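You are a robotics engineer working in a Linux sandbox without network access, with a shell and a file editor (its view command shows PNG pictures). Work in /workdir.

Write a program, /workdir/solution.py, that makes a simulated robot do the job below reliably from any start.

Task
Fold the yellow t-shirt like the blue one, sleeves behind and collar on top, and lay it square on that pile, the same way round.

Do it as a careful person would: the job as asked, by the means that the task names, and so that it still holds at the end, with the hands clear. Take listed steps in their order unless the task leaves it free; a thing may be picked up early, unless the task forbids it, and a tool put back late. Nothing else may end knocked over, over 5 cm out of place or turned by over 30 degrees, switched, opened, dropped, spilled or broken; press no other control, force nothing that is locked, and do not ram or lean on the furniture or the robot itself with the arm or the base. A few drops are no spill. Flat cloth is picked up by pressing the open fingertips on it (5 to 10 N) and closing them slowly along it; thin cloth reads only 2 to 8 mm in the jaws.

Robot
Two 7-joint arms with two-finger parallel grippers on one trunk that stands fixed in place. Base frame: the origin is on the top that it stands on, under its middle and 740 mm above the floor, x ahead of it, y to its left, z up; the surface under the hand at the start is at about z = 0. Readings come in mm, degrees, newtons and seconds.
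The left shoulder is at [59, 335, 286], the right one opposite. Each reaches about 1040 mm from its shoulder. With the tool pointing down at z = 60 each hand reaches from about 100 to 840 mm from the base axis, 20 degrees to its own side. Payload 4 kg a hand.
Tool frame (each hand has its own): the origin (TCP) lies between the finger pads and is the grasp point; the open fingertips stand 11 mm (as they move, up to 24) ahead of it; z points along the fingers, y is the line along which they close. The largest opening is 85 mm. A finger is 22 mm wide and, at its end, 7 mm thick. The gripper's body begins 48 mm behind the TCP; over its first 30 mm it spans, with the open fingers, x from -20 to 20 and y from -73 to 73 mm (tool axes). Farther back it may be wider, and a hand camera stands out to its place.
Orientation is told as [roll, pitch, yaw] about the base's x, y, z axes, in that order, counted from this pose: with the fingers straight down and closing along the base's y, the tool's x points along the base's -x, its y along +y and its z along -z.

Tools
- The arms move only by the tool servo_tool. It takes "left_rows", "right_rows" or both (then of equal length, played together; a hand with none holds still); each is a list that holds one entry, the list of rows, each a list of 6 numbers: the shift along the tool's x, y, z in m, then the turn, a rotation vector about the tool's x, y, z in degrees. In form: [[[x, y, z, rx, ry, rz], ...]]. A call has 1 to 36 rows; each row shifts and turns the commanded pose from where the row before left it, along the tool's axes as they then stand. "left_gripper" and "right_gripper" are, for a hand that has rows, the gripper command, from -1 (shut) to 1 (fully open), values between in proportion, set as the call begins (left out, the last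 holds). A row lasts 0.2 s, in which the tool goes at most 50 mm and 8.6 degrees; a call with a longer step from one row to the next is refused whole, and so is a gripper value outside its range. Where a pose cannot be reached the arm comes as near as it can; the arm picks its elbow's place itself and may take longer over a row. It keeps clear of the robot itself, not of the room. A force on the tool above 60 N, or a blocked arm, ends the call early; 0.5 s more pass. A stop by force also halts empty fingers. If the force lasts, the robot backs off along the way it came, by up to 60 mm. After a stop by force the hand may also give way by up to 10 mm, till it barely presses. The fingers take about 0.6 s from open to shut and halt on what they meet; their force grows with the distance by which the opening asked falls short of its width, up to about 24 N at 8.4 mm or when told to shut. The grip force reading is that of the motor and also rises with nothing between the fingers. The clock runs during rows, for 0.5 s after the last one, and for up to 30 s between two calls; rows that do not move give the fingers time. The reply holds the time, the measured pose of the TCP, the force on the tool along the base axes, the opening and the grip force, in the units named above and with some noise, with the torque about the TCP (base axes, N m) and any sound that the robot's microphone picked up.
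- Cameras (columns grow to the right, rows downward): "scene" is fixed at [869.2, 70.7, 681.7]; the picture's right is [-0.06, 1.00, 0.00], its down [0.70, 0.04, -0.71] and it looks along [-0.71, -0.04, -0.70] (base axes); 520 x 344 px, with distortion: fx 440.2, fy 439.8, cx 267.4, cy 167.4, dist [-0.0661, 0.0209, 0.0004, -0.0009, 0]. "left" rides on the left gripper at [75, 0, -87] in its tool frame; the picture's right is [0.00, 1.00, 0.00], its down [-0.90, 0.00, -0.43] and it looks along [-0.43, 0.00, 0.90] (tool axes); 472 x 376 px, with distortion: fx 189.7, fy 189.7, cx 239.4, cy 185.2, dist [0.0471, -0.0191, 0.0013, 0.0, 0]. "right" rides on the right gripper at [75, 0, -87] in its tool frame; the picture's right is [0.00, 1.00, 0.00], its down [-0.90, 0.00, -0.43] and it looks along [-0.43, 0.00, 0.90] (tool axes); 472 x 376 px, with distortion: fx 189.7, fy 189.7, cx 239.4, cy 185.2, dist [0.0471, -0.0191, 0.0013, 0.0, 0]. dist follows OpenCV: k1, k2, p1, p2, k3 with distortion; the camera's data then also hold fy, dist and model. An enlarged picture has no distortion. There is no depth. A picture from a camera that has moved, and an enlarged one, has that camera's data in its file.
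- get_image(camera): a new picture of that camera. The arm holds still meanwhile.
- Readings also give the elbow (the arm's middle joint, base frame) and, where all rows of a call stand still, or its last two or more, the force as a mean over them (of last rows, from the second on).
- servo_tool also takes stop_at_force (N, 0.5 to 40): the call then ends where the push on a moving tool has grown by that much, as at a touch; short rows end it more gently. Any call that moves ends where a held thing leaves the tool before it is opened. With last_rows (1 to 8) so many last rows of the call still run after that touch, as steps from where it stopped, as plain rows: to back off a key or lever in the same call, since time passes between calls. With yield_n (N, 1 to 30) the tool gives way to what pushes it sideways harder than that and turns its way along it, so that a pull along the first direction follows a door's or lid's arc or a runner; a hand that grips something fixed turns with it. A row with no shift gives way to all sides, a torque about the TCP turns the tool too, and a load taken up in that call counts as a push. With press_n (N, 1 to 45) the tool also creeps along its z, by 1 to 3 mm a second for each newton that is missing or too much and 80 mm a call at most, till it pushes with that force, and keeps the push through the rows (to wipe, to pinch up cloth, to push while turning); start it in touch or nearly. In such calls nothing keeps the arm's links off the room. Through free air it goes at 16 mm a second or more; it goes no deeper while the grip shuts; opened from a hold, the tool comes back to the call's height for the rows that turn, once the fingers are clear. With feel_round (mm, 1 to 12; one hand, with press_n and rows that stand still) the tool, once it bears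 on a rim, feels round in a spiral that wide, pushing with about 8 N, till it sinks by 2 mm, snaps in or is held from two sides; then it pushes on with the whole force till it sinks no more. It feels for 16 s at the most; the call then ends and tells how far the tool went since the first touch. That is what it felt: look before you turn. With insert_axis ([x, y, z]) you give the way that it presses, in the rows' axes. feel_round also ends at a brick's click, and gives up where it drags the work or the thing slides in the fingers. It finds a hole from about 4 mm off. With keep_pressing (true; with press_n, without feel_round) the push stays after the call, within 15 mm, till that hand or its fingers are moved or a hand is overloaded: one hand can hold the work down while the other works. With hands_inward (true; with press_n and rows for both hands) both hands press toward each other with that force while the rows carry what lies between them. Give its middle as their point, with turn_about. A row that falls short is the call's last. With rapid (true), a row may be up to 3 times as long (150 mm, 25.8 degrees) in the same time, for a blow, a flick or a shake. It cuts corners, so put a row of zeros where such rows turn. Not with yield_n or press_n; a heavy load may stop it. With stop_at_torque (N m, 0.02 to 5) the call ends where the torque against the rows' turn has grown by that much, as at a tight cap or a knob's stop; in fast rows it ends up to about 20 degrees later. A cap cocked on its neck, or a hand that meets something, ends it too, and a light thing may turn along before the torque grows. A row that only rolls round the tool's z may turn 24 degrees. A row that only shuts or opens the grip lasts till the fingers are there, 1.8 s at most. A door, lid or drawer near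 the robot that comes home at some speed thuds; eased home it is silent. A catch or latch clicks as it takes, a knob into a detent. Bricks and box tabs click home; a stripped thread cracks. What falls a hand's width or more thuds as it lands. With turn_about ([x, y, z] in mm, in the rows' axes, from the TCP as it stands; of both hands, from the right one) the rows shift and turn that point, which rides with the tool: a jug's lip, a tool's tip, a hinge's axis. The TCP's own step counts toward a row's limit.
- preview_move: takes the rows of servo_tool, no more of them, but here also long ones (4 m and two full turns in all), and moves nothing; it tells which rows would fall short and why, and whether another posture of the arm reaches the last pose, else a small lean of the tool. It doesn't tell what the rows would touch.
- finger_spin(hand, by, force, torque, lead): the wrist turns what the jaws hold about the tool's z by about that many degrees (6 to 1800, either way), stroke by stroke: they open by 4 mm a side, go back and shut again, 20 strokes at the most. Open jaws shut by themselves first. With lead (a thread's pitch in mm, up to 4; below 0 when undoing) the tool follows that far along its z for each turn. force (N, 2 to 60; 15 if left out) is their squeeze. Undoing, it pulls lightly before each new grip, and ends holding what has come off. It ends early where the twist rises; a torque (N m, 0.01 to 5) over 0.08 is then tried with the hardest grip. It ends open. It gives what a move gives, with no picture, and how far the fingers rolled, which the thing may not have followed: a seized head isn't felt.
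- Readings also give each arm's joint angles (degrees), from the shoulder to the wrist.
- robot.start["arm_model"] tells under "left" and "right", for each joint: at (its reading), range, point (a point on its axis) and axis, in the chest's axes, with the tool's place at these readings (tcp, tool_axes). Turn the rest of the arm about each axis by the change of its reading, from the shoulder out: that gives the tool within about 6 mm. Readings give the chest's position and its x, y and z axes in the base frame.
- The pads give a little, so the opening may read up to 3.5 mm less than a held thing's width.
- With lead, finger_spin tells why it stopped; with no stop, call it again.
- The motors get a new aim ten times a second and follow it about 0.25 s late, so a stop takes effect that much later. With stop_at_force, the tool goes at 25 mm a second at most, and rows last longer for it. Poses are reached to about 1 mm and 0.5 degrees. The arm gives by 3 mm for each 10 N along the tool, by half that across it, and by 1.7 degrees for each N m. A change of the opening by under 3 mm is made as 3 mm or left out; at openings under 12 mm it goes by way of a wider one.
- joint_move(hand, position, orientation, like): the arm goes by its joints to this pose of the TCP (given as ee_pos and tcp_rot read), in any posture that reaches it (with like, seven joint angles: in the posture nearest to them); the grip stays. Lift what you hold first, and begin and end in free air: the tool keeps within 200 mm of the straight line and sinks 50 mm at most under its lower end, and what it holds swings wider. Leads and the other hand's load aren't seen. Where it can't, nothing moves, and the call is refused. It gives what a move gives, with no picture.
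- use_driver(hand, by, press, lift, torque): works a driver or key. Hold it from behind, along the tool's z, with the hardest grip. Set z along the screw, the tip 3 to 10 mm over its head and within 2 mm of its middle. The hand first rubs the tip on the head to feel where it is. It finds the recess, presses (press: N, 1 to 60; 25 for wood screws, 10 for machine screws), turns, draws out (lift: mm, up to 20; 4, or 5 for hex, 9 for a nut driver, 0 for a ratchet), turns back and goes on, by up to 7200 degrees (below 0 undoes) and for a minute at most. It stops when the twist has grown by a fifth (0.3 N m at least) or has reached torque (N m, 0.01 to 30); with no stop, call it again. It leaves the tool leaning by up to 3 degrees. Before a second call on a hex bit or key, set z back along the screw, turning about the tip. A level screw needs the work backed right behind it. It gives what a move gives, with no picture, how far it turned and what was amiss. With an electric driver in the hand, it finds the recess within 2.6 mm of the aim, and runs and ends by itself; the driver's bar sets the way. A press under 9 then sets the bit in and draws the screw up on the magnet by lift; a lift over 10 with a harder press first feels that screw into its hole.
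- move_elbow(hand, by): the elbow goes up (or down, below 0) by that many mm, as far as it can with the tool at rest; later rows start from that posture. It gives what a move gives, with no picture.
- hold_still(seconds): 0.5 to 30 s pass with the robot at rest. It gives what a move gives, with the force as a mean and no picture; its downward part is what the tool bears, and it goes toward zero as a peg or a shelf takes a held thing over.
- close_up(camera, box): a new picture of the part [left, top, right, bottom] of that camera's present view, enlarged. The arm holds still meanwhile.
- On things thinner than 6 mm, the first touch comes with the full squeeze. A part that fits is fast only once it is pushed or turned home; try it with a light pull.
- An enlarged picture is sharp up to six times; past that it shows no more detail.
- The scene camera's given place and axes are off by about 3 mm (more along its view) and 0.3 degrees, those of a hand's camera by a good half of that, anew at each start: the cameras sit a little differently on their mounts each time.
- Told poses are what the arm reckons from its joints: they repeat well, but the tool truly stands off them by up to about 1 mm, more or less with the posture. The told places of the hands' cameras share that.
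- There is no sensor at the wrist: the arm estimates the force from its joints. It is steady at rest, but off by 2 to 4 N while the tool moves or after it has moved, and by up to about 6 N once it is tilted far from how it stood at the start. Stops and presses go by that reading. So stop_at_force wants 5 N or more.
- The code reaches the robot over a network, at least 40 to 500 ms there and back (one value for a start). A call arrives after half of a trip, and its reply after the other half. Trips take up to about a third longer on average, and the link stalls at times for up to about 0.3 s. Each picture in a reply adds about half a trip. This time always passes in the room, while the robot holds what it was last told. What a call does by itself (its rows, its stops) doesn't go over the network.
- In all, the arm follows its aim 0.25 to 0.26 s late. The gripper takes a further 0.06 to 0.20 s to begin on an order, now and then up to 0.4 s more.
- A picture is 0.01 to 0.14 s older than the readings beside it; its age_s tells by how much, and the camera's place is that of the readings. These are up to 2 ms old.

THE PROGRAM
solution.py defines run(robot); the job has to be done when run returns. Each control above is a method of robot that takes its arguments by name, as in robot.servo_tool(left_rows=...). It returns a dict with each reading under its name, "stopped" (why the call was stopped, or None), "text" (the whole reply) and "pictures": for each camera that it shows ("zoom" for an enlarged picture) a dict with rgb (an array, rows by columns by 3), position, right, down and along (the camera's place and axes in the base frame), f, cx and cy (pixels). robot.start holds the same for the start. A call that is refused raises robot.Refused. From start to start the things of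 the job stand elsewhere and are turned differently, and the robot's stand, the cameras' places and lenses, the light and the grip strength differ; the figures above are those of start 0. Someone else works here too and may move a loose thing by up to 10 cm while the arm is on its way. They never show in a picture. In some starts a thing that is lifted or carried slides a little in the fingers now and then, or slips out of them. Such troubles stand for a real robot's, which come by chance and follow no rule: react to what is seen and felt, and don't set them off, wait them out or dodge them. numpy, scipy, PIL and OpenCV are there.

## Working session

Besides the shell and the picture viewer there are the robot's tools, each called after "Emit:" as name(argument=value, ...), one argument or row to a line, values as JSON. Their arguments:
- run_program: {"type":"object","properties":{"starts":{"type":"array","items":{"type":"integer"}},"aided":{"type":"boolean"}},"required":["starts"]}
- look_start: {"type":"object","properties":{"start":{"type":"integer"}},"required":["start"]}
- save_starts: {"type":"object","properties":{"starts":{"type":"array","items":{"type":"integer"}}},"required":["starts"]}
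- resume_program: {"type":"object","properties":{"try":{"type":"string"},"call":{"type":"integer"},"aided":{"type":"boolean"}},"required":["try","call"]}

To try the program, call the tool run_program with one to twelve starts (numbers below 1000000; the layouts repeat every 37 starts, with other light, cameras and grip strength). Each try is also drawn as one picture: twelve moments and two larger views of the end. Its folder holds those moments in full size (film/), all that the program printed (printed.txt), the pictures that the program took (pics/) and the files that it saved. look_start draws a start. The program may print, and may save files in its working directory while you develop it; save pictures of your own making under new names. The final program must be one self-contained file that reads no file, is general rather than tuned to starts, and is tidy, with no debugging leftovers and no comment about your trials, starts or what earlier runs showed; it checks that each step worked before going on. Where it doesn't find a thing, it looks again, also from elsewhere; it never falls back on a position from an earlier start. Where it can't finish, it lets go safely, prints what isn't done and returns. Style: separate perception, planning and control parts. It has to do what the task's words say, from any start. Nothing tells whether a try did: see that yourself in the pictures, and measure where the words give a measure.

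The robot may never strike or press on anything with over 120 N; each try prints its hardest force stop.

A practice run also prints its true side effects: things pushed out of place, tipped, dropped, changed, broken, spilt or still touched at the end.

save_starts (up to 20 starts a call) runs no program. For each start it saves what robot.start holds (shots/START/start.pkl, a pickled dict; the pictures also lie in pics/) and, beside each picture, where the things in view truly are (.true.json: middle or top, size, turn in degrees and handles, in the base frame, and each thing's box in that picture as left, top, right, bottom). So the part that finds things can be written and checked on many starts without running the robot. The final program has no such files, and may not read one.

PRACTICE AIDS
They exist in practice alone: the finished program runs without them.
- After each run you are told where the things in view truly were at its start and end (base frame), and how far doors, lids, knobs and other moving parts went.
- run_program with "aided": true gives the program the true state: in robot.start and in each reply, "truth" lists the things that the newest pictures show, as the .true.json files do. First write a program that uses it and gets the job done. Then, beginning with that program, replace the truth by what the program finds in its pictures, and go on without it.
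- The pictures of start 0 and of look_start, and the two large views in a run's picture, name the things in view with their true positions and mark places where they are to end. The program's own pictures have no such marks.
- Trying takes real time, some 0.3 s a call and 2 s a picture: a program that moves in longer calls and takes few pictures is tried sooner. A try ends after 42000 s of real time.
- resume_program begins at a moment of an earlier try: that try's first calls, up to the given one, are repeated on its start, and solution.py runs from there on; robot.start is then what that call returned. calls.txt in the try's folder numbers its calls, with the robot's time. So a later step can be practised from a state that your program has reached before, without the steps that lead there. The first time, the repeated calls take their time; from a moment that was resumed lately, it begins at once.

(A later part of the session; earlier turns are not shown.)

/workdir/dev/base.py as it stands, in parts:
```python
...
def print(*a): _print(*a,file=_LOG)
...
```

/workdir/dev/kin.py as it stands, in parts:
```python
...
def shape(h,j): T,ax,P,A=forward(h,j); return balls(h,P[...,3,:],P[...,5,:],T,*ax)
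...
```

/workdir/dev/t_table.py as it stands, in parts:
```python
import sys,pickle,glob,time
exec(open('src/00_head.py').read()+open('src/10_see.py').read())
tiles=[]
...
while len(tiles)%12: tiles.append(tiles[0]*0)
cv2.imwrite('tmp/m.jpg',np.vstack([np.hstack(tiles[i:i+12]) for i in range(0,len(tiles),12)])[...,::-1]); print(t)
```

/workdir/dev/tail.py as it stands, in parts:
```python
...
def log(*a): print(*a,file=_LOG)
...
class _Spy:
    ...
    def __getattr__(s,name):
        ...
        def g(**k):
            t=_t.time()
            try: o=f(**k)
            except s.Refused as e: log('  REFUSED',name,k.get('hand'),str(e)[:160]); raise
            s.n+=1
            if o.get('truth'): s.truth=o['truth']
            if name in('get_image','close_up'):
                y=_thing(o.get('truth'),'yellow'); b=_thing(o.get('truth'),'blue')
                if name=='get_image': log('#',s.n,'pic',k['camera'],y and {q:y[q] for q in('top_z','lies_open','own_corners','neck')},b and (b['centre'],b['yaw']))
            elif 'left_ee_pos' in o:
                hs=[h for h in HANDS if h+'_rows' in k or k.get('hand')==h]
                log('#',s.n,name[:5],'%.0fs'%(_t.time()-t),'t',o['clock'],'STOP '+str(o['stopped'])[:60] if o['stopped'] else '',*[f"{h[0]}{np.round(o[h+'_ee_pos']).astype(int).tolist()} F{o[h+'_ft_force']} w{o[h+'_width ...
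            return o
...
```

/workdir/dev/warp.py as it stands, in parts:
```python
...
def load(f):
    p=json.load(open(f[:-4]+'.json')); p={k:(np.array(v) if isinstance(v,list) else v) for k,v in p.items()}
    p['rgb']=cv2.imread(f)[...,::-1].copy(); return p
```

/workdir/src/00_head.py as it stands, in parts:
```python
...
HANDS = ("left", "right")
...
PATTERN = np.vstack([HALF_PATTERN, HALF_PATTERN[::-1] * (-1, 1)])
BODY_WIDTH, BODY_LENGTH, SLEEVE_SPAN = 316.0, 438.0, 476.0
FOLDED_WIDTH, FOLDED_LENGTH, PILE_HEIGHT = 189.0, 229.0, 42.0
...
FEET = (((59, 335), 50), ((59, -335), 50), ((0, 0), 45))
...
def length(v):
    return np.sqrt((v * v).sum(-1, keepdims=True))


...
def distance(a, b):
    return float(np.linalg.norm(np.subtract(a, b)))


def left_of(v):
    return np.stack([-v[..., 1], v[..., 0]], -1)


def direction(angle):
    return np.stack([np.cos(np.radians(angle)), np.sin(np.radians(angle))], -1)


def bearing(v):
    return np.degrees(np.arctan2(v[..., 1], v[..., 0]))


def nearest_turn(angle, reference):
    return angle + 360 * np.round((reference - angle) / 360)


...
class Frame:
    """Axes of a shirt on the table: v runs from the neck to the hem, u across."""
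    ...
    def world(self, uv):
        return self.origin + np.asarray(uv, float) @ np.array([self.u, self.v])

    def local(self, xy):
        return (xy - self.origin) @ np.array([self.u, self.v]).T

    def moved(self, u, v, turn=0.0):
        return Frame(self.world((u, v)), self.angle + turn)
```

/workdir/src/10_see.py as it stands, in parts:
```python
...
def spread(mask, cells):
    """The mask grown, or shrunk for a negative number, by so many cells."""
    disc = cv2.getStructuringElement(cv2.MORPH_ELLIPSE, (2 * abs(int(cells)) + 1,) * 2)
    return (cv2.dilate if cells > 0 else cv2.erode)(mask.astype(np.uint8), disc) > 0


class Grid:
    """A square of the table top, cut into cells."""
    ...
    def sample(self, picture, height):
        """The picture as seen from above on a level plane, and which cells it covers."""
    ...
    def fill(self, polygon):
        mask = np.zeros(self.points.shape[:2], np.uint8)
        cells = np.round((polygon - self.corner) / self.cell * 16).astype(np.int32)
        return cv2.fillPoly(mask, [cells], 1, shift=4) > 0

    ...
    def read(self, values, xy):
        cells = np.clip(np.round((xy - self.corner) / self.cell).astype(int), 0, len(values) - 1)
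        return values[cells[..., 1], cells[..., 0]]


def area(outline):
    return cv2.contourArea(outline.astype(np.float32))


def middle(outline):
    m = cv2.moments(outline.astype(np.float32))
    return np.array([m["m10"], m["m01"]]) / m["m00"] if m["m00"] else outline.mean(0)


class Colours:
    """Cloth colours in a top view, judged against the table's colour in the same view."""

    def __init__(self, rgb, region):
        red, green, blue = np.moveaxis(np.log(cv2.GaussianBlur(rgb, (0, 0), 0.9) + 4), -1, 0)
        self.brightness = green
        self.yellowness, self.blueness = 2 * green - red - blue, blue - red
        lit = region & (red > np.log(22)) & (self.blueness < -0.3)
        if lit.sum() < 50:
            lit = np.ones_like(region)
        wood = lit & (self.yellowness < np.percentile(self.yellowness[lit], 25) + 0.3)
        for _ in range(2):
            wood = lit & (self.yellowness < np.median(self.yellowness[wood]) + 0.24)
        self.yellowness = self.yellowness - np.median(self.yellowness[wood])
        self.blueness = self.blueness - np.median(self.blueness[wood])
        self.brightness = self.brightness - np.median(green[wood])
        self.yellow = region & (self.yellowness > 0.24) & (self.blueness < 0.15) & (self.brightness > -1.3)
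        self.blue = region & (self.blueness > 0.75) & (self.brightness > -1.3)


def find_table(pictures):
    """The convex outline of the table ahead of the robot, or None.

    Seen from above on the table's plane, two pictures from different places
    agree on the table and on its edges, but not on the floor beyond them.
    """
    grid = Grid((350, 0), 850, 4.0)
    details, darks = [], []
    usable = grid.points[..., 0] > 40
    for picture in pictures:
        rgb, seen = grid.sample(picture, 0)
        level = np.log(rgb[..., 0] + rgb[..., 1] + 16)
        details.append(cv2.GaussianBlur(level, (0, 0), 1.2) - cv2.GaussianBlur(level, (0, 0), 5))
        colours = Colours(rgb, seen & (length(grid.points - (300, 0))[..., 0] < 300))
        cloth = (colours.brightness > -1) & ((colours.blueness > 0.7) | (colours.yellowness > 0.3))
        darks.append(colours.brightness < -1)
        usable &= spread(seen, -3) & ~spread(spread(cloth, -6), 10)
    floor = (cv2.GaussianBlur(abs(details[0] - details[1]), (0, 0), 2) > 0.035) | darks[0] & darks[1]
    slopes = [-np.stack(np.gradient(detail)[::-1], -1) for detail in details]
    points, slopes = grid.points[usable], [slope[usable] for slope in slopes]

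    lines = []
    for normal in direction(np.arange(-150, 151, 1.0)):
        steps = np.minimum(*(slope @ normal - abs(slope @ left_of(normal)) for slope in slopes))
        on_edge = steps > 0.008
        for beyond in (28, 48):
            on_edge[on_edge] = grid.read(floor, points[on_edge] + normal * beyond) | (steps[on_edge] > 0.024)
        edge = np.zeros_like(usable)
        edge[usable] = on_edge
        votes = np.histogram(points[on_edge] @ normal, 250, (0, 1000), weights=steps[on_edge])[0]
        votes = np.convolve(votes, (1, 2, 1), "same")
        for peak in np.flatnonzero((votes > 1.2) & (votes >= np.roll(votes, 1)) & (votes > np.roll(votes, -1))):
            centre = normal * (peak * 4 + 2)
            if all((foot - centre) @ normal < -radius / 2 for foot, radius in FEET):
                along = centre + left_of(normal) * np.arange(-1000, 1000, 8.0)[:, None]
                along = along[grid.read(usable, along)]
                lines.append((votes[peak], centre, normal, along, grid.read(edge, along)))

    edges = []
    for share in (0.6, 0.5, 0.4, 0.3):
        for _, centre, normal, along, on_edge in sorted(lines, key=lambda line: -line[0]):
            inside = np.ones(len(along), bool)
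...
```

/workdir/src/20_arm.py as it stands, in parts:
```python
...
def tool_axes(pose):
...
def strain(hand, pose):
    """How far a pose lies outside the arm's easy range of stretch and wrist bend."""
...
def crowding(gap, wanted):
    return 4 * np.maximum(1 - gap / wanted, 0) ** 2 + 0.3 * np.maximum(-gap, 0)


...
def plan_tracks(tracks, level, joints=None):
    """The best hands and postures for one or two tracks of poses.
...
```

```bash
cd /workdir; cat >> src/10_see.py <<'EOF'


def find_patch(pictures, colour, height, table=None):
    """The rough middle of the largest yellow or blue patch on the table, or None."""
    grid = Grid((200, 0), 900, 4.0)
    region = length(grid.points - (100, 0))[..., 0] < 850
    if table is not None:
        region &= spread(grid.fill(table), 5)
    for foot, radius in FEET:
        region &= length(grid.points - foot)[..., 0] > radius
    patches = []
    for picture in pictures:
        rgb, seen = grid.sample(picture, height)
        colours = Colours(rgb, seen & region)
        mask = getattr(colours, colour) & (colours.brightness > (-0.3 if colour == "yellow" else -1.1))
        patches += grid.outlines(spread(spread(spread(mask, 2), -9), 7))[:1]
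    patches = [patch for patch in patches if area(patch) > 6000]
    return middle(max(patches, key=area)) if patches else None


@dataclass
class Shirt:
    """The yellow shirt as one picture shows it."""
    outline: np.ndarray
    whole: bool  # none of it is out of view
    print_area: float  # of its chest print
    print_place: np.ndarray


def see_shirt(picture, centre, radius, height=3.0, table=None):
    grid = Grid(centre, radius + 90, 1.5)
    rgb, seen = grid.sample(picture, height)
    colours = Colours(rgb, seen if table is None else seen & spread(grid.fill(table), 8))
    outlines = grid.outlines(spread(spread(spread(colours.yellow, -1), 3), -2))
    if not outlines or area(outlines[0]) < 5000:
        return None
    outline = outlines[0]
    inner = spread(grid.fill(cv2.convexHull(outline.astype(np.float32))[:, 0]), -3) & spread(grid.fill(outline), 14)
    printed = spread(spread(inner & (colours.blueness > 0.4) & (colours.brightness > -0.7), -1), 1)
    seen[[0, -1]] = seen[:, [0, -1]] = False
    return Shirt(outline, grid.read(spread(seen, -3), outline).all(), printed.sum() * grid.cell ** 2,
                 grid.points[printed].mean(0) if printed.any() else middle(outline))


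def fit_rectangle(outline):
    """A frame at the middle of the outline's rectangle, v along its longer side, and its size (across, along)."""
    centre, size, angle = cv2.minAreaRect(outline.astype(np.float32))
    frame = Frame(np.array(centre), angle if size[0] > size[1] else angle + 90)
    size = np.sort(size)
    for _ in range(2):
        u, v = frame.local(outline).T
        sides = [np.polyfit(v[k], u[k], 1) for k in ((abs(v) < 0.3 * size[1]) & (u * sign > 0) for sign in (-1, 1))]
        slope, shift = np.mean(sides, 0)
        size[0] = sides[1][1] - sides[0][1]
        frame = frame.moved(shift, 0, np.degrees(slope))
    u, v = frame.local(outline).T
    ends = [np.percentile(v[(abs(u) < 0.35 * size[0]) & (v * sign > 0)] * sign, 85) * sign for sign in (-1, 1)]
    return frame.moved(0, np.mean(ends)), np.array([size[0], ends[1] - ends[0]])


def see_pile(picture, centre, radius):
    """The frame of the pile's top shirt, its origin in the middle and v pointing away from the collar, or None."""
    grid = Grid(centre, radius + 60, 1.5)
    rgb, seen = grid.sample(picture, PILE_HEIGHT - 3)
    colours = Colours(rgb, seen)
    outlines = grid.outlines(spread(spread(colours.blue, -2), 2))
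    if not outlines or not 0.75 < area(outlines[0]) / (FOLDED_WIDTH * FOLDED_LENGTH) < 1.25:
        return None
    frame, size = fit_rectangle(outlines[0])
    if abs(size - (FOLDED_WIDTH, FOLDED_LENGTH)).max() > 20:
        return None
    # The shoulders cut the corners of the collar end.
    u, v = frame.local(outlines[0]).T
    squareness = [sum((u * side + v * end).max() for side in (-1, 1)) for end in (-1, 1)]
    return frame.moved(0, 0, 0 if squareness[1] > squareness[0] else 180)
EOF
cat > dev/t_see.py <<'EOF'
import sys,pickle,glob
exec(open('src/00_head.py').read()+open('src/10_see.py').read())
def th(t,n): return next((x for x in t or [] if n in x['name']),None)
def draw(p,c,r,h,S=230):
    g=Grid(c,r,2*r/S); im=g.sample(p,h)[0].astype('u1')[:S,:S].copy(); return im,lambda q:np.round((np.asarray(q,float)-g.corner)/g.cell).astype(int)
tiles=[];t2=[]
for d in sorted(glob.glob('runs/016_*')):
    n=int(d.split('start')[1])%37; L=lambda k:pickle.load(open(glob.glob(d+f'/k*_{k}.pkl')[0],'rb')); S,Hp,Pl=L('survey'),L('heap'),L('pile')
    T=find_table(S['P']); y=th(Hp['truth'],'yellow'); b=th(Pl['truth'],'blue')
    pics=S['P']+[S['S']]
    fy=[find_patch([p],'yellow',30,T) for p in pics]; fb=[find_patch([p],'blue',40,T) for p in pics]
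    e=lambda f,t:[None if q is None else int(distance(q,t['centre'][:2])) for q in f]
    s=see_shirt(Hp['p'],y['centre'][:2],190); F=see_pile(Pl['p'],b['centre'][:2],190)
    print(n,len(T),e(fy,y),e(fb,b),s and (s.whole,int(s.print_area)),F and ((F.origin-b['centre'][:2]).round(1),round((F.angle-b['yaw']+90+180)%360-180,1)))
    im,c=draw(Hp['p'],y['centre'][:2],170,3)
    if s:
        cv2.polylines(im,[c(s.outline)],True,(0,255,255),1); D=length(s.outline[:,None]-s.outline)[...,0]; i,k=np.unravel_index(D.argmax(),D.shape)
        for q in s.outline[[i,k]]: cv2.circle(im,tuple(c(q).tolist()),4,(255,0,0),1)
    for q in y['own_corners'][2:]: cv2.circle(im,tuple(c(q[:2]).tolist()),2,(0,0,255),-1)
    cv2.putText(im,str(n),(2,14),0,.5,(255,255,255)); tiles.append(im)
    im,c=draw(Pl['p'],b['centre'][:2],170,40)
    if F: cv2.polylines(im,[c(F.world([(0,0),(0,-114),(94,-114),(94,114),(-94,114),(-94,-114),(0,-114)]))],False,(0,255,255),1)
    t2.append(im)
tiles+=t2
cv2.imwrite('tmp/m.jpg',np.vstack([np.hstack(tiles[i:i+8]) for i in range(0,len(tiles),8)])[...,::-1])
EOF
python3 dev/t_see.py; cut -c1-150 runs/016_start1114/log.txt
```

```text
0 4 [14, 30, 30] [5, 6, 4] (np.True_, 468) (array([ 1.6, -5. ]), np.float64(0.9))
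1 5 [21, None, 17] [3, 3, 55] (np.True_, 675) (array([ 1.2, -2.5]), np.float64(1.4))
2 4 [None, None, 45] [20, 25, 39] (np.True_, 603) (array([ 1.6, -0.8]), np.float64(1.3))
3 4 [17, 12, 9] [10, 14, None] (np.True_, 616) (array([ 1.8, -1.6]), np.float64(1.0))
4 5 [None, None, 12] [None, None, 354] (np.True_, 834) (array([-1.5,  1.3]), np.float64(1.1))
5 5 [24, 57, 22] [3, 7, 11] (np.False_, 747) (array([ 3.6, -4. ]), np.float64(1.2))
7 5 [19, 58, 66] [3, 6, None] (np.True_, 803) (array([ 4.7, -1.3]), np.float64(1.0))
10 6 [25, None, 63] [0, 5, 24] (np.True_, 738) (array([ 1.6, -1. ]), np.float64(2.1))
14 5 [None, None, 31] [None, None, None] (np.True_, 735) (array([ 1.7, -0.7]), np.float64(1.3))
19 5 [27, 58, 16] [2, 1, 1] (np.True_, 794) (array([2.7, 0.5]), np.float64(1.4))
32 5 [19, None, 1] [1, 3, None] (np.True_, 814) (array([ 2.6, -1.5]), np.float64(1.0))
35 5 [None, None, 23] [3, 5, 19] (np.True_, 920) (array([ 3.1, -3.6]), np.float64(1.1))
# 1 joint 4s t 5.6  l[302, 170, 563] F[0.8, -0.8, 0.3] w85.2
# 2 joint 8s t 15.4  r[302, -170, 563] F[-1.0, -0.5, -2.2] w85.2
# 3 pic left {'top_z': 104.0, 'lies_open': 0.21, 'own_corners': [[147.0, 176.0, 2.0], [118.0, 170.0, 1.0], [27.0, 196.0, 1.0], [189.0, 71.0, 2.0]], 'n
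# 4 pic right {'top_z': 104.0, 'lies_open': 0.21, 'own_corners': [[147.0, 176.0, 2.0], [118.0, 170.0, 1.0], [27.0, 196.0, 1.0], [189.0, 71.0, 2.0]], '
# 5 pic left {'top_z': 104.0, 'lies_open': 0.21, 'own_corners': [[147.0, 176.0, 2.0], [118.0, 170.0, 1.0], [27.0, 196.0, 1.0], [189.0, 71.0, 2.0]], 'n
# 7 joint 3s t 20.0  l[101, 217, 336] F[2.1, -0.1, -0.5] w85.2
# 8 joint 4s t 24.7  r[380, -521, 324] F[-0.2, 1.0, -0.4] w85.2
# 9 pic left {'top_z': 104.0, 'lies_open': 0.21, 'own_corners': [[147.0, 176.0, 2.0], [118.0, 170.0, 1.0], [27.0, 196.0, 1.0], [189.0, 71.0, 2.0]], 'n
# 11 joint 8s t 35.5  l[-90, 465, 378] F[1.7, -0.3, -0.2] w85.2
# 12 pic left {'top_z': 104.0, 'lies_open': 0.21, 'own_corners': [[147.0, 176.0, 2.0], [118.0, 170.0, 1.0], [27.0, 196.0, 1.0], [189.0, 71.0, 2.0]], '
END real 35 s
```

View /workdir/tmp/m.jpg

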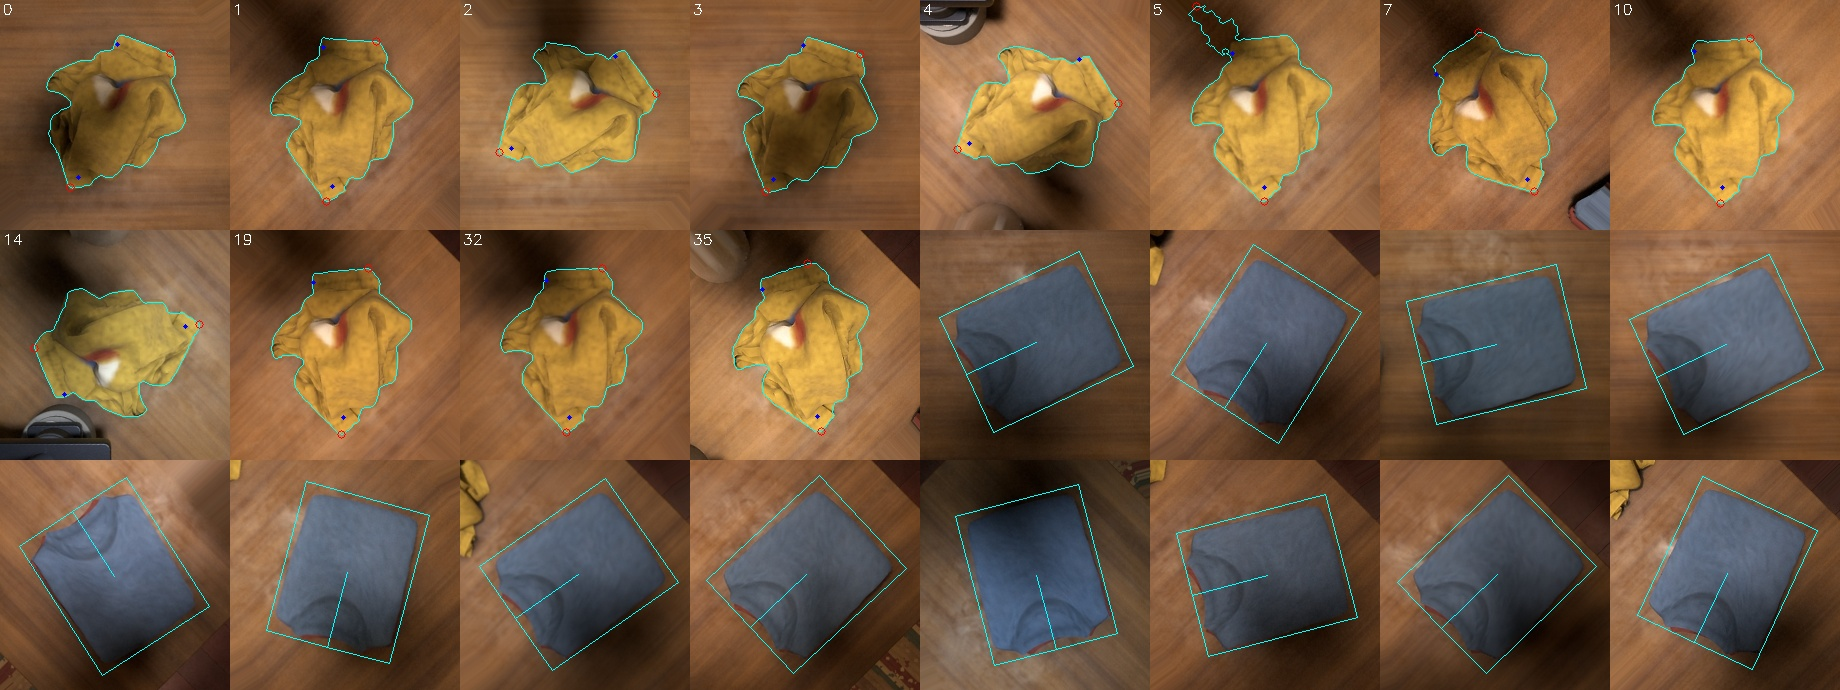

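```bash
cd /workdir; cat > tmp/t.py <<'EOF'
import sys,pickle,glob
exec(open('src/00_head.py').read()+open('src/10_see.py').read())
T=[];U=[]
for n in(1115,1110,1124,1117,1145,1112):
    H=pickle.load(open(glob.glob(f'runs/016_start{n}/k*_heap.pkl')[0],'rb')); c=next(x for x in H['truth'] if 'yellow' in x['name'])['centre'][:2]
    g=Grid(c,200,1.5); rgb,seen=g.sample(H['p'],3); L=np.log(cv2.GaussianBlur(rgb,(0,0),.9)+4)[seen]
    a=L[:,0]-L[:,1]; b=L[:,1]-L[:,2]; br=L[:,1]-np.median(L[:,1]); im=np.zeros((300,300,3),'u1'); o=np.argsort(-br)
    col=cv2.applyColorMap(np.clip(br*110+170,0,255).astype('u1')[:,None],cv2.COLORMAP_JET)[:,0]
    im[np.clip(299-b*180,0,299).astype(int)[o],np.clip(a*360+30,0,299).astype(int)[o]]=col[o]; T.append(im)
    im=np.zeros((300,300,3),'u1'); h=b/np.maximum(a+b,.3); im[np.clip(299-(h-.3)*400,0,299).astype(int),np.clip(br*80+200,0,299).astype(int)]=255; U.append(im)
cv2.imwrite('tmp/m.jpg',np.vstack([np.hstack(T),np.hstack(U)]))
EOF
python3 tmp/t.py
```

```text
(no output)
```

View /workdir/tmp/m.jpg

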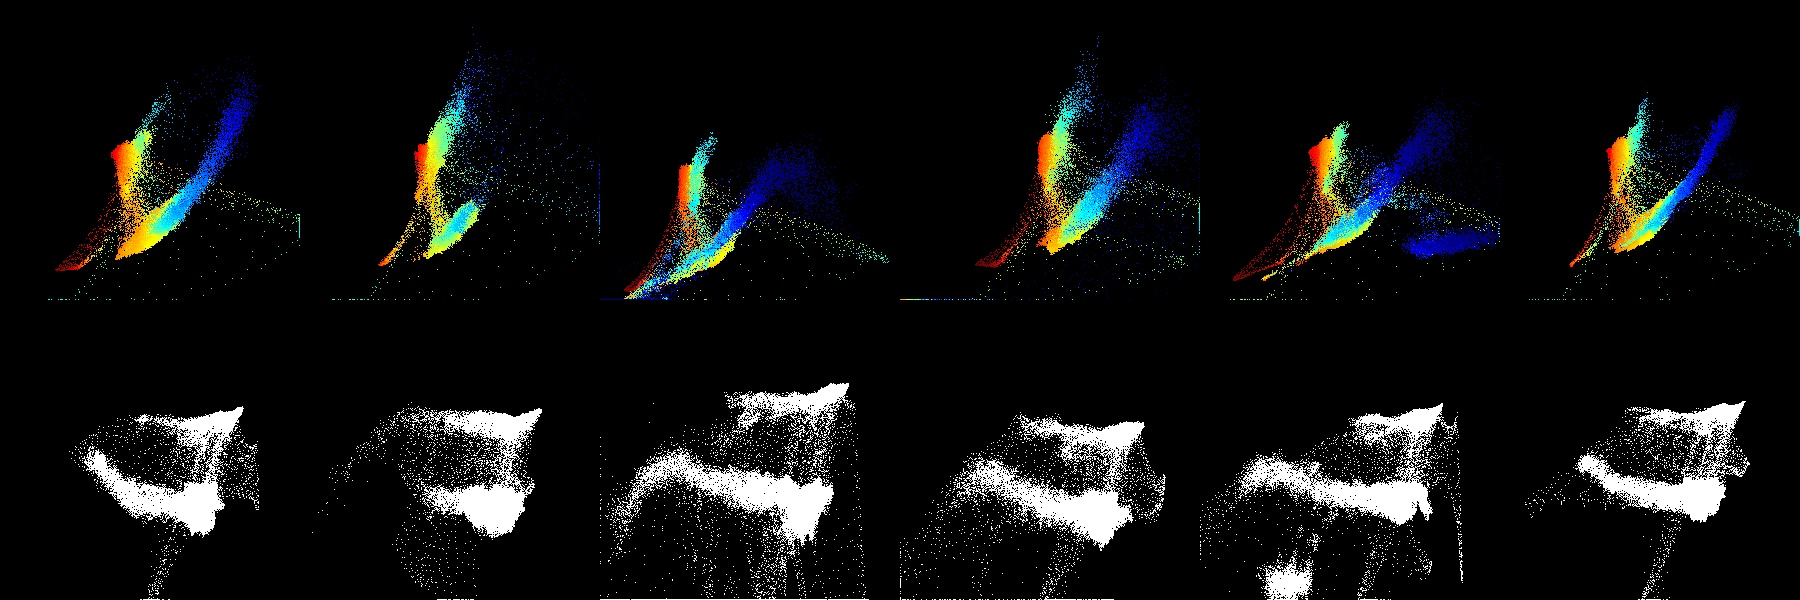

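```bash
cd /workdir; python3 - <<'EOF'
s=open('src/10_see.py').read()
i=s.index('class Colours:'); k=s.index('def find_table(')
s=s[:i]+'''class Colours:
    """Cloth colours in a top view, judged against the table's colour in the same view."""

    def __init__(self, rgb, region):
        red, green, blue = np.moveaxis(np.log(cv2.GaussianBlur(rgb, (0, 0), 0.9) + 4), -1, 0)
        warmth = red - blue
        hue = (green - blue) / np.maximum(warmth, 0.3)
        lit = region & (warmth > 0.3) & (hue > 0.4) & (red > np.log(30))
        if lit.sum() < 50:
            lit = np.ones_like(region)
        wood = lit & (hue <= np.percentile(hue[lit], 25) + 0.12)
        for _ in range(2):
            wood = lit & (hue <= np.median(hue[wood]) + 0.1)
        hue = hue - np.median(hue[wood])
        self.warmth = warmth - np.median(warmth[wood])
        self.brightness = green - np.median(green[wood])
        shade = np.maximum(-0.5 - self.brightness, 0)
        self.yellow = region & (hue > 0.115 + 0.04 * shade) & (self.warmth > -0.2) & (self.brightness > -1.5)
        self.blue = region & (self.warmth < -0.75) & (self.brightness > -1.6)


'''+s[k:]
s=s.replace("cloth = (colours.brightness > -1) & ((colours.blueness > 0.7) | (colours.yellowness > 0.3))","cloth = colours.yellow | spread(grid.fill(pile_corners), 3)")
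s=s.replace("usable &= spread(seen, -3) & ~spread(spread(cloth, -6), 10)","usable &= spread(seen, -3) & ~spread(spread(cloth, -8), 12)")
s=s.replace("def find_table(pictures):","def find_table(pictures, pile_corners):")
s=s.replace("""            if all((foot - centre) @ normal < -radius / 2 for foot, radius in FEET):""","""            if ((standing - centre) @ normal).max() < 10:""")
s=s.replace("""    lines = []
    for normal""","""    standing = np.vstack([pile_corners, [foot for foot, _ in FEET]])
    lines = []
    for normal""")
i=s.index('def find_patch('); k=s.index('@dataclass\nclass Shirt')
s=s[:i]+'''def find_patches(pictures, colour, table=None):
    """Rough places of yellow or blue cloth, the likeliest first."""
    grid = Grid((200, 0), 900, 4.0)
    region = length(grid.points - (100, 0))[..., 0] < 850
    if table is not None:
        region &= spread(grid.fill(table), 10)
    for foot, radius in FEET:
        region &= length(grid.points - foot)[..., 0] > radius
    patches = []
    for picture in pictures:
        rgb, seen = grid.sample(picture, 35)
        colours = Colours(rgb, seen & region)
        mask = getattr(colours, colour) & (colours.brightness > (-0.3 if colour == "yellow" else -1.2))
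        if colour == "blue":
            mask &= np.log((rgb[..., 2] + 4) / (rgb[..., 0] + 4)) > -0.1
        for patch in grid.outlines(spread(spread(spread(mask, 2), -9), 7))[:3]:
            if area(patch) > 6000:
                patches.append((middle(patch), min(area(patch), 40000)))
    support = [sum(size for other, size in patches if distance(place, other) < 90) + own / 10 for place, own in patches]
    places = []
    for i in np.argsort(support)[::-1]:
        if all(distance(patches[i][0], place) > 120 for place in places):
            places.append(patches[i][0])
    return places


'''+s[k:]
s=s.replace("(colours.blueness > 0.4) & (colours.brightness > -0.7)","(colours.warmth < -0.35) & (colours.brightness > -0.7)")
s=s.replace("if not outlines or not 0.75 < area(outlines[0]) / (FOLDED_WIDTH * FOLDED_LENGTH) < 1.25:","if not outlines or not 0.75 < area(outlines[0]) / (FOLDED_WIDTH * FOLDED_LENGTH) < 1.2:")
open('src/10_see.py','w').write(s)
s=open('dev/t_see.py').read()
s=s.replace("T=find_table(S['P']); y=","y=").replace("""    fy=[find_patch([p],'yellow',30,T) for p in pics]; fb=[find_patch([p],'blue',40,T) for p in pics]
""","""    F=see_pile(Pl['p'],b['centre'][:2],190); T=find_table(S['P'],F.world([(-90,-110),(90,-110),(90,110),(-90,110)])); fy=find_patches(pics,'yellow',T); fb=find_patches(pics,'blue')
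    g=Grid((400,0),640,1280/230); im=np.where(g.points[...,1:]>0,*[g.sample(p,0)[0] for p in S['P']]).astype('u1')[:230,:230].copy(); cv2.polylines(im,[((T-g.corner)/g.cell).astype(int)],True,(0,255,255),1); t3.append(im)
""").replace("t2=[]","t2=[];t3=[]").replace("tiles+=t2","tiles+=t3")
open('dev/t_see.py','w').write(s)
EOF
sed -i 's/^    frame, size = fit_rectangle(outlines\[0\])/&; print(size.round(), area(outlines[0]))/' src/10_see.py; python3 dev/t_see.py | sed 's/np\.[a-z0-9]*//g; s/array//'; sed -i 's/; print(size.round(), area(outlines\[0\]))//' src/10_see.py
```

```text
[173. 213.] 35092.125
[173. 213.] 35092.125
0 4 [6] [5] (True_, 663) (([ 1.6, -5. ]), (0.9))
[171. 210.] 34103.25
[171. 210.] 34103.25
1 5 [23] [1] (True_, 792) (([ 1.2, -2.5]), (1.4))
[172. 211.] 34398.0
[172. 211.] 34398.0
2 4 [40] [22] (True_, 765) (([ 1.6, -0.8]), (1.3))
[172. 212.] 34587.0
[172. 212.] 34587.0
3 4 [12] [12] (True_, 726) (([ 1.8, -1.6]), (1.0))
[172. 212.] 34382.25
[172. 212.] 34382.25
4 5 [14] [703, 354, 1207] (True_, 918) (([-1.5,  1.3]), (1.2))
[172. 210.] 34367.625
[172. 210.] 34367.625
5 5 [27] [5] (True_, 861) (([ 3.6, -4. ]), (1.2))
[172. 213.] 34747.875
[172. 213.] 34747.875
7 5 [21] [4] (True_, 924) (([ 4.7, -1.3]), (1.0))
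[171. 210.] 34077.375
[171. 210.] 34077.375
10 6 [26] [4] (True_, 882) (([ 1.6, -1. ]), (2.0))
[171. 211.] 34329.375
[171. 211.] 34329.375
14 6 [30] [4] (True_, 855) (([ 1.8, -0.6]), (1.3))
[173. 214.] 35071.875
[173. 214.] 35071.875
19 5 [28] [3] (True_, 893) (([2.5, 0.5]), (1.4))
[173. 213.] 35025.75
[173. 213.] 35025.75
32 5 [21] [1] (True_, 922) (([ 2.7, -1.6]), (0.9))
[173. 213.] 35065.125
[173. 213.] 35065.125
35 5 [21] [4] (True_, 1003) (([ 3.1, -3.6]), (1.1))
```

View /workdir/tmp/m.jpg

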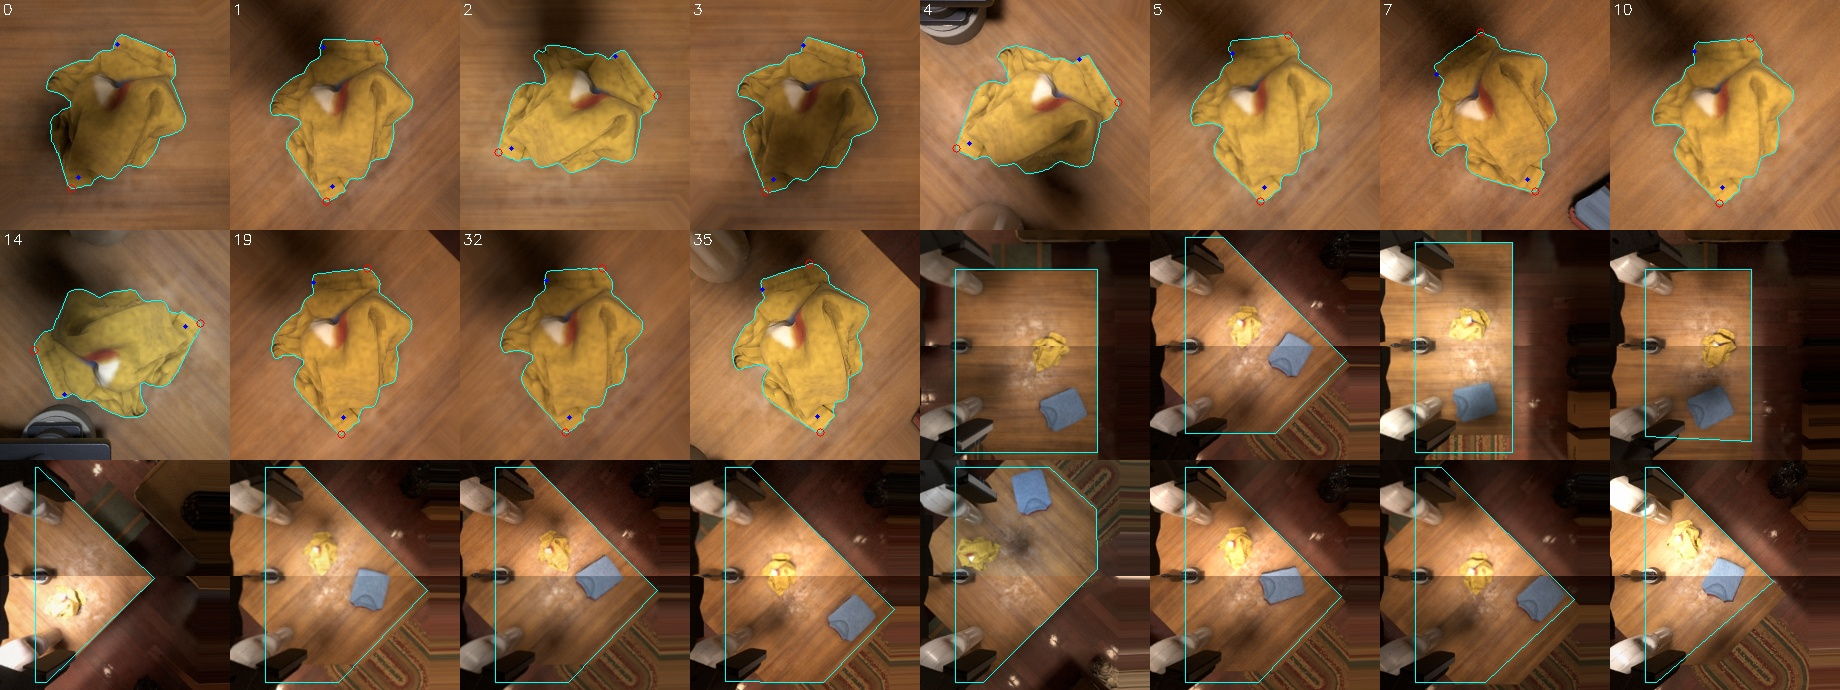

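```bash
cd /workdir; sed -i 's/^FOLDED_WIDTH, FOLDED_LENGTH, PILE_HEIGHT = .*/FOLDED_WIDTH, FOLDED_LENGTH, PILE_HEIGHT = 180.0, 220.0, 42.0\nFOLDED_CORNERS = np.array([(-1, -1), (1, -1), (1, 1), (-1, 1)]) * (FOLDED_WIDTH \/ 2, FOLDED_LENGTH \/ 2)/' src/00_head.py
sed -i 's/if not outlines or not 0.75 < area(outlines\[0\]) \/ (FOLDED_WIDTH \* FOLDED_LENGTH) < 1.2:/if not outlines or not 0.72 < area(outlines[0]) \/ (FOLDED_WIDTH * FOLDED_LENGTH) < 1.2:/' src/10_see.py
cat > dev/mklay.py <<'EOF'
import sys,pickle,glob,json
exec(open('src/00_head.py').read()+open('src/10_see.py').read())
out={}
for d in sorted(glob.glob('runs/01[012]_start*')):
    n=int(d.split('start')[1])%37; P=pickle.load(open(d+'/P.pkl','rb'))[:2]
    for p in P: p['free_rows']=205
    th=[t for f in glob.glob(f'shots/{n}/pics/*.true.json') for t in json.load(open(f))['things']]
    b=next((t for t in th if 'blue' in t['name']),None) or {2:dict(centre=[285,308],yaw=75),4:dict(centre=[-119,492],yaw=146),26:dict(centre=[346,322],yaw=96)}[n]
    y=next(t for t in th if 'yellow' in t['name'])
    F=Frame(np.array(b['centre'][:2],float),b['yaw']-90.)
    out[n]=dict(table=find_table(P,F.world(FOLDED_CORNERS)),pile=(F.origin,F.angle),heap=y)
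H=pickle.load(open(glob.glob('runs/016_start1110/k*_heap.pkl')[0],'rb')); s=see_shirt(H['p'],(473,36),190); a,b=np.array(out[0]['heap']['own_corners'])[2:,:2]
uv=Frame(a,bearing(b-a)).local(s.outline)
for n,L in out.items():
    a,b=np.array(L['heap']['own_corners'])[2:,:2]; L['outline']=Frame(a,bearing(b-a)).world(uv)
pickle.dump(out,open('tmp/layouts.pkl','wb'))
print({n:(len(L['table']),int(L['pile'][1])) for n,L in out.items()})
EOF
python3 dev/mklay.py
cat > src/30_moves.py <<'EOF'


# ================================================================ planning: moves with the cloth

HOVER = 170.0  # height above a pinch from which the hands come down


@dataclass
class Move:
    """Pinch the cloth at the first poses of the tracks, carry it along them and let go at the last."""
    tracks: np.ndarray  # hand, step, pose
    stride: float = 45.0  # longest step in one row
    opening: float = 34.0  # of the fingers before the pinch
    sweep: np.ndarray = None  # stroke of the opening fingers that wipes the cloth off them

    def plan(self, joints=None):
        """The plan's poses are: hover, near, pinch, the tracks' others, and five that let go and leave."""
        tracks = []
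        for track in self.tracks:
            end = track[-1]
            if self.sweep is None:
                leave = [end - np.r_[tool_axes(end)[2] * back, 0, 0, 0] for back in (1, 3, 6, 25, 55)]
            else:
                leave = [end + np.r_[self.sweep * share, rise, 0, 0, 0]
                         for share, rise in ((0, -1), (0.05, -2), (0.4, -3), (1, -3), (1.1, 25))]
            above = np.r_[leave[-1][:2], end[2] + HOVER, end[3], end[4:] / 2]
            approach = [] if joints else [track[0] + (0, 0, rise, 0, 0, 0) for rise in (HOVER, 30)]
            tracks.append([*approach, *track, *leave, above])
        level = np.zeros(len(tracks[0]), bool)
        level[1:3] = not joints
        level[-7:-1] = self.sweep is not None
        return plan_tracks(np.array(tracks), level, joints)


def grip(centre, angle, half, height, lean=0.0):
    """Two hands side by side, or one for half = 0, closing along the angle and leaning back against it."""
    along, across = direction(angle), left_of(direction(angle))
    splay = 0.25 * max(110 - half, 0)
    return [[*(centre + across * side * half), height, angle + 90, *(-along * lean - across * side * splay)]
            for side in ((1, -1) if half else (0,))]


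def tracks_of(grips):
    return np.swapaxes(np.array(grips, float), 0, 1)


def swing_over(start, start_angle, end, end_angle, half, height):
    """Grips that carry hanging cloth from one place to another, turning it where the arms have most room."""
    turn = end_angle - start_angle
    pull = min(abs(turn) / 120 + 0.2, 0.8)
    via = (start + end) / 2 * (1 - pull) + np.array([390.0, 0]) * pull
    return [grip((1 - t) ** 2 * start + 2 * t * (1 - t) * (2 * via - (start + end) / 2) + t * t * end,
                 start_angle + turn * t, half, height) for t in (0.25, 0.5, 0.75, 1)]


def drape(frame, angle, half, hang):
    """Grips that lay cloth hanging so far down from the frame's origin along its v."""
    steps = ((-7, 17), (18, -28), (0.59 * hang, -0.51 * hang), (hang, 8 - hang))
    return [grip(frame.world((0, v)), angle, half, hang + rise) for v, rise in steps]


HEM_HALF = BODY_WIDTH / 2 - 9


def hem_lay(corners, inward, frame, turn_over):
    """Lift the shirt by its hem corners and lay it out in the frame, turned over or not."""
    centre, angle = corners.mean(0), bearing(inward)
    half = distance(*corners) / 2 - 6
    end_angle = nearest_turn(frame.angle + (0 if turn_over else 180), angle)
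    lifted = centre + inward * 110
    grips = [grip(centre + inward * 4, angle, half, 0), grip(centre + inward * 38, angle, min(half, HEM_HALF), 100),
             grip(lifted, angle, HEM_HALF, 330),
             *swing_over(lifted, angle, frame.world((0, -7)), end_angle, HEM_HALF, BODY_LENGTH + 27)[:-1],
             *drape(frame, end_angle, HEM_HALF, BODY_LENGTH)]
    return Move(tracks_of(grips), stride=55, sweep=frame.v * 30)


def side_fold(frame, side, sleeve=(222, 110), corner=(148, 427)):
    """Fold one side over on to the back, by its sleeve and its hem corner, given as (distance from the middle, v)."""
    outward = frame.u * side
    tracks = []
    for (u, v), crease in ((sleeve, FOLDED_WIDTH / 2 + 4), (corner, FOLDED_WIDTH / 2 + 1)):
        radius = u - crease - 4.5
        turns = np.radians([0, 25, 50, 75, 100, 125, 145, 165, 180])
        tracks.append([[*frame.world((side * (u - radius * (1 - np.cos(turn))), v)),
                        0.85 * radius * np.sin(turn) + 16 * turn / np.pi, bearing(outward) + 90,
                        *(outward * 30 * (turn / np.pi) ** 1.5)] for turn in turns])
    return Move(np.array(tracks))


def half_fold(frame, middle_u=0.0, half=78.0, hem=BODY_LENGTH + 5):
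    """Fold the hem up to the collar."""
    start, end = hem - 6, 2 * (FOLDED_LENGTH + 13) - hem + 22
    radius = (start - end) / 2
    return Move(tracks_of([
        grip(frame.world((middle_u * (1 - turn / np.pi), start - radius * (1 - np.cos(turn)))), frame.angle + 180, half,
             0.7 * radius * np.sin(turn) + 24 * turn / np.pi, 30 * (turn / np.pi) ** 1.5)
        for turn in np.radians(np.arange(0, 181, 20))]), stride=48)


def carry(frame, pile, half=70.0, fold=FOLDED_LENGTH):
    """Lift the folded shirt by its fold, turn it over its collar end and lay it on the pile, collar first."""
    angle = frame.angle + 180
    end_angle = nearest_turn(pile.angle, angle)
    collar_end = pile.moved(0, -FOLDED_LENGTH / 2)
    lifted, start = frame.world((0, fold - 190)), collar_end.world((0, -46))
    grips = [grip(frame.world((0, fold - back)), angle, half, height) for back, height in ((12, 1), (25, 60), (90, 180), (190, 280))]
    grips += swing_over(lifted, angle, start, end_angle, half, PILE_HEIGHT + 250)
    grips += [grip(collar_end.world((0, v)), end_angle, half, PILE_HEIGHT + height, lean)
              for v, height, lean in ((-44, 205, 0), (21, 190, 4), (106, 125, 18), (166, 60, 36), (194, 16, 45))]
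    return Move(tracks_of(grips), stride=40, opening=40)


class Workplace:
    """The table and the pile on it: where there is room for the shirt."""

    def __init__(self, table, pile):
        self.table, self.pile = table, pile
        self.grid = grid = Grid((350, 0), 850, 4.0)
        things = grid.fill(pile.world(FOLDED_CORNERS * 1.08))
        for foot, radius in FEET:
            things |= length(grid.points - foot)[..., 0] < radius
        self.to_edge, self.to_things = self.depth(grid.fill(table)), self.depth(~things)
        spots = np.concatenate([grid.points[::4, ::4], np.zeros(grid.points[::4, ::4].shape[:2] + (4,))], -1)
        self.coarse = Grid((350, 0), 850, 16.0)
        self.effort = [np.minimum(strain(hand, spots) / 25, 6) ** 1.5 for hand in HANDS]

    def depth(self, mask):
        inside, outside = (cv2.distanceTransform(m.astype(np.uint8), cv2.DIST_L2, 5) for m in (mask, ~mask))
        return (inside - outside) * self.grid.cell

    def cloth_cost(self, points):
        """For cloth that only has to lie there; the last but one axis counts the points."""
        return (crowding(self.grid.read(self.to_edge, points).min(-1) + 20, 45)
                + crowding(self.grid.read(self.to_things, points).min(-1) + 5, 30))

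    def pinch_cost(self, points):
        """For cloth that has to be pinched there."""
        return (crowding(self.grid.read(self.to_edge, points).min(-1) - 15, 35)
                + crowding(self.grid.read(self.to_things, points).min(-1) - 22, 30))

    def reach_cost(self, one, other):
        """A quick guess of how hard two hands reach these places."""
        left, right = self.effort
        read = self.coarse.read
        return np.minimum(read(left, one) + read(right, other), read(left, other) + read(right, one))

    def frames(self, lying, pinched, pairs, count, extra=None):
        """Frames, with their costs, in which a pattern has room; the best, and not too much alike."""
        x, y, angle = (a.ravel() for a in np.meshgrid(np.arange(150, 700, 12.0), np.arange(-420, 421, 12.0),
                                                      np.arange(0, 360, 5.0)))
        centres = np.stack([x, y], -1)
        roomy = np.minimum(self.grid.read(self.to_edge, centres), self.grid.read(self.to_things, centres)) > 90
        centres, angle = centres[roomy], angle[roomy]
        v = direction(angle)
        origins = centres - v * lying[:, 1].mean()

        def place(uv):
            return origins[:, None] + left_of(v)[:, None] * uv[:, :1] + v[:, None] * uv[:, 1:]

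        room = self.cloth_cost(place(lying)) + self.pinch_cost(place(pinched))
        cost = room + sum(self.reach_cost(*np.moveaxis(place(pair), 1, 0)) for pair in pairs) / len(pairs)
        if extra:
            cost = cost + extra(origins, angle)
        found = []
        while len(found) < count and cost.min() < 60:
            i = cost.argmin()
            found.append((Frame(origins[i], angle[i]), room[i]))
            cost[length(centres - centres[i])[:, 0] / 50 + abs((angle - angle[i] + 180) % 360 - 180) / 18 < 1] = np.inf
        return found


def dense(polygon, spacing=35):
    """Points all round a polygon."""
    return np.vstack([np.linspace(a, b, int(distance(a, b) / spacing) + 1, endpoint=False)
                      for a, b in zip(polygon, np.roll(polygon, -1, 0))])


def mirrored(points):
    return np.vstack([points, np.array(points) * (-1, 1)]).astype(float)


def folding_cost(frame, pile, limit=np.inf):
    """The summed cost of all moves that follow once the shirt lies face down in the frame."""
    total = 0.0
    for move in (carry(frame, pile), side_fold(frame, 1), side_fold(frame, -1), half_fold(frame)):
        total += move.plan().cost ** 2 / 4
        if total > limit:
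            break
    return total


def folding_frames(workplace):
    """Frames in which the flat shirt can be folded and carried to the pile, with their costs, the best first."""
    pinched = mirrored([(222, 110), (148, 427)])
    pairs = [pinched[:2], pinched[2:], mirrored([(78, 437)]), mirrored([(70, 210)]), mirrored([(78, 40)])]

    def against_pile(_, angle):
        return np.maximum(abs((angle - 180 + 180) % 360 - 180) - 100, 0) / 10

    rated = []
    for frame, room in workplace.frames(dense(PATTERN), pinched, pairs, 40, against_pile):
        limit = min([cost for _, cost in rated], default=np.inf) + 12
        if room < limit:
            lay = Move(tracks_of(drape(frame, frame.angle, HEM_HALF, BODY_LENGTH)), sweep=frame.v * 30)
            cost = room + folding_cost(frame, workplace.pile, limit - room)
            rated.append((frame, cost))
    return sorted(rated, key=lambda entry: entry[1])
EOF
cat > dev/t_plan.py <<'EOF'
import sys,pickle,time
exec(''.join(open('src/'+f).read() for f in('00_head.py','10_see.py','20_arm.py','30_moves.py')))
LL=pickle.load(open('tmp/layouts.pkl','rb')); tiles=[]
for n in map(int,sys.argv[1:]):
    L=LL[n]; W=Workplace(L['table'],Frame(*L['pile'])); t=time.time(); R=folding_frames(W); t=time.time()-t
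    im=np.zeros((260,200,3),'u1'); c=lambda q:np.round((np.asarray(q)-(-100,-650))/5).astype(int)
    cv2.fillPoly(im,[c(L['table'])],(60,60,60)); cv2.fillPoly(im,[c(W.pile.world(FOLDED_CORNERS))],(200,100,0))
    for f,r in FEET: cv2.circle(im,tuple(c(f).tolist()),r//5,(255,255,255),-1)
    for (F,cost),col in list(zip(R,((0,255,255),(0,120,0))))[::-1]: cv2.polylines(im,[c(F.world(PATTERN))],True,col,1)
    F=R[0][0]; pinched = mirrored([(222, 110), (148, 427)])
    print(n,'%.0fs'%t,[round(float(c),1) for _,c in R[:4]],F.origin.round(),F.angle,'room %.1f %.1f'%(W.cloth_cost(F.world(dense(PATTERN))),W.pinch_cost(F.world(pinched))),[round(m.plan().cost,1) for m in(carry(F,W.pile),side_fold(F,1),side_fold(F,-1),half_fold(F))],flush=True)
    cv2.putText(im,str(n),(2,14),0,.5,(255,255,255)); tiles.append(im)
while len(tiles)%9: tiles.append(tiles[0]*0)
cv2.imwrite('tmp/m.jpg',np.vstack([np.hstack(tiles[i:i+9]) for i in range(0,len(tiles),9)]))
EOF
python3 dev/t_plan.py 0 1 2 3 4 5 7 8 10 11 12 14 15 19 22 28 31 35
```

```text
{0: (4, -26), 1: (5, -59), 2: (4, -15), 3: (4, -26), 4: (5, 56), 5: (5, -76), 6: (4, 3), 7: (5, -36), 8: (4, -5), 9: (4, -5), 10: (5, -45), 11: (4, -4), 12: (5, -21), 13: (5, -45), 14: (5, -106), 15: (5, -48), 16: (5, -57), 17: (4, -17), 18: (4, -31), 19: (5, -16), 20: (4, -9), 21: (4, -7), 22: (4, 0), 23: (4, 18), 24: (4, 27), 25: (4, 20), 26: (4, 6), 27: (4, 8), 28: (4, 2), 29: (4, 18), 30: (4, -13), 31: (5, -56), 32: (5, -45), 34: (4, -10), 35: (5, -66), 36: (4, 17)}
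0 13s [1.1, 1.6, 1.7, 1.8] [ 600. -200.] 155.0 room 0.0 0.0 [1.5, 0.4, 0.7, 1.2]
1 6s [71.5, 91.7, 93.0, 97.7] [ 395. -359.] 125.0 room 1.1 0.5 [16.1, 2.7, 2.3, 3.0]
2 10s [98.7, 101.5, 116.5, 139.3] [ 499. -231.] 160.0 room 3.3 1.1 [13.1, 3.0, 0.5, 14.0]
3 11s [193.8, 196.4, 201.3, 203.0] [ 516. -176.] 155.0 room 0.2 0.1 [27.6, 0.5, 1.9, 3.2]
4 6s [5217.7, 6371.1, 6501.7, 6556.2] [ 81. 157.] 330.0 room 1.7 2.5 [139.7, 3.3, 0.3, 36.5]
5 7s [10.3, 15.5, 25.3, 28.7] [ 419. -335.] 125.0 room 1.0 0.4 [3.9, 3.4, 1.3, 2.5]
7 10s [11.8, 17.7, 18.0, 19.4] [403. 429.] 240.0 room 0.1 0.0 [5.8, 0.7, 1.4, 3.3]
8 11s [4.8, 8.5, 8.7, 9.4] [ 505. -117.] 165.0 room 0.0 0.0 [0.3, 1.7, 2.5, 3.2]
10 13s [2.2, 2.3, 2.6, 2.6] [ 344. -227.] 100.0 room 0.0 0.0 [2.2, 1.5, 0.8, 1.0]
11 11s [658.2, 662.7, 670.4, 680.8] [501.  12.] 180.0 room 0.6 0.0 [50.5, 4.4, 4.4, 6.8]
12 11s [2.6, 5.5, 6.8, 11.7] [ 470. -275.] 130.0 room 0.2 0.0 [2.6, 0.7, 0.7, 1.3]
14 8s [22612.6, 22686.4, 22693.7, 22754.6] [ 311. -290.] 85.0 room 0.0 0.0 [299.6, 1.0, 1.2, 25.8]
15 10s [195.4, 199.0, 207.4, 208.6] [419. 479.] 235.0 room 1.3 0.0 [17.0, 0.3, 1.4, 22.0]
19 10s [133.1, 222.5, 225.7, 245.4] [ 389. -347.] 135.0 room 5.5 2.2 [20.9, 2.2, 3.2, 7.2]
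22 11s [53.7, 67.1, 67.6, 68.3] [501.  12.] 180.0 room 0.9 0.0 [11.2, 4.4, 4.4, 6.8]
28 11s [48.9, 59.9, 61.6, 65.8] [501.  12.] 180.0 room 0.9 0.6 [10.2, 4.4, 4.4, 6.8]
31 9s [68.5, 75.0, 80.6, 86.4] [ 315. -295.] 105.0 room 0.0 0.6 [5.1, 14.9, 2.0, 4.6]
35 9s [306.5, 318.0, 320.8, 322.1] [347. 431.] 235.0 room 20.3 2.2 [27.7, 1.5, 1.8, 19.0]
```

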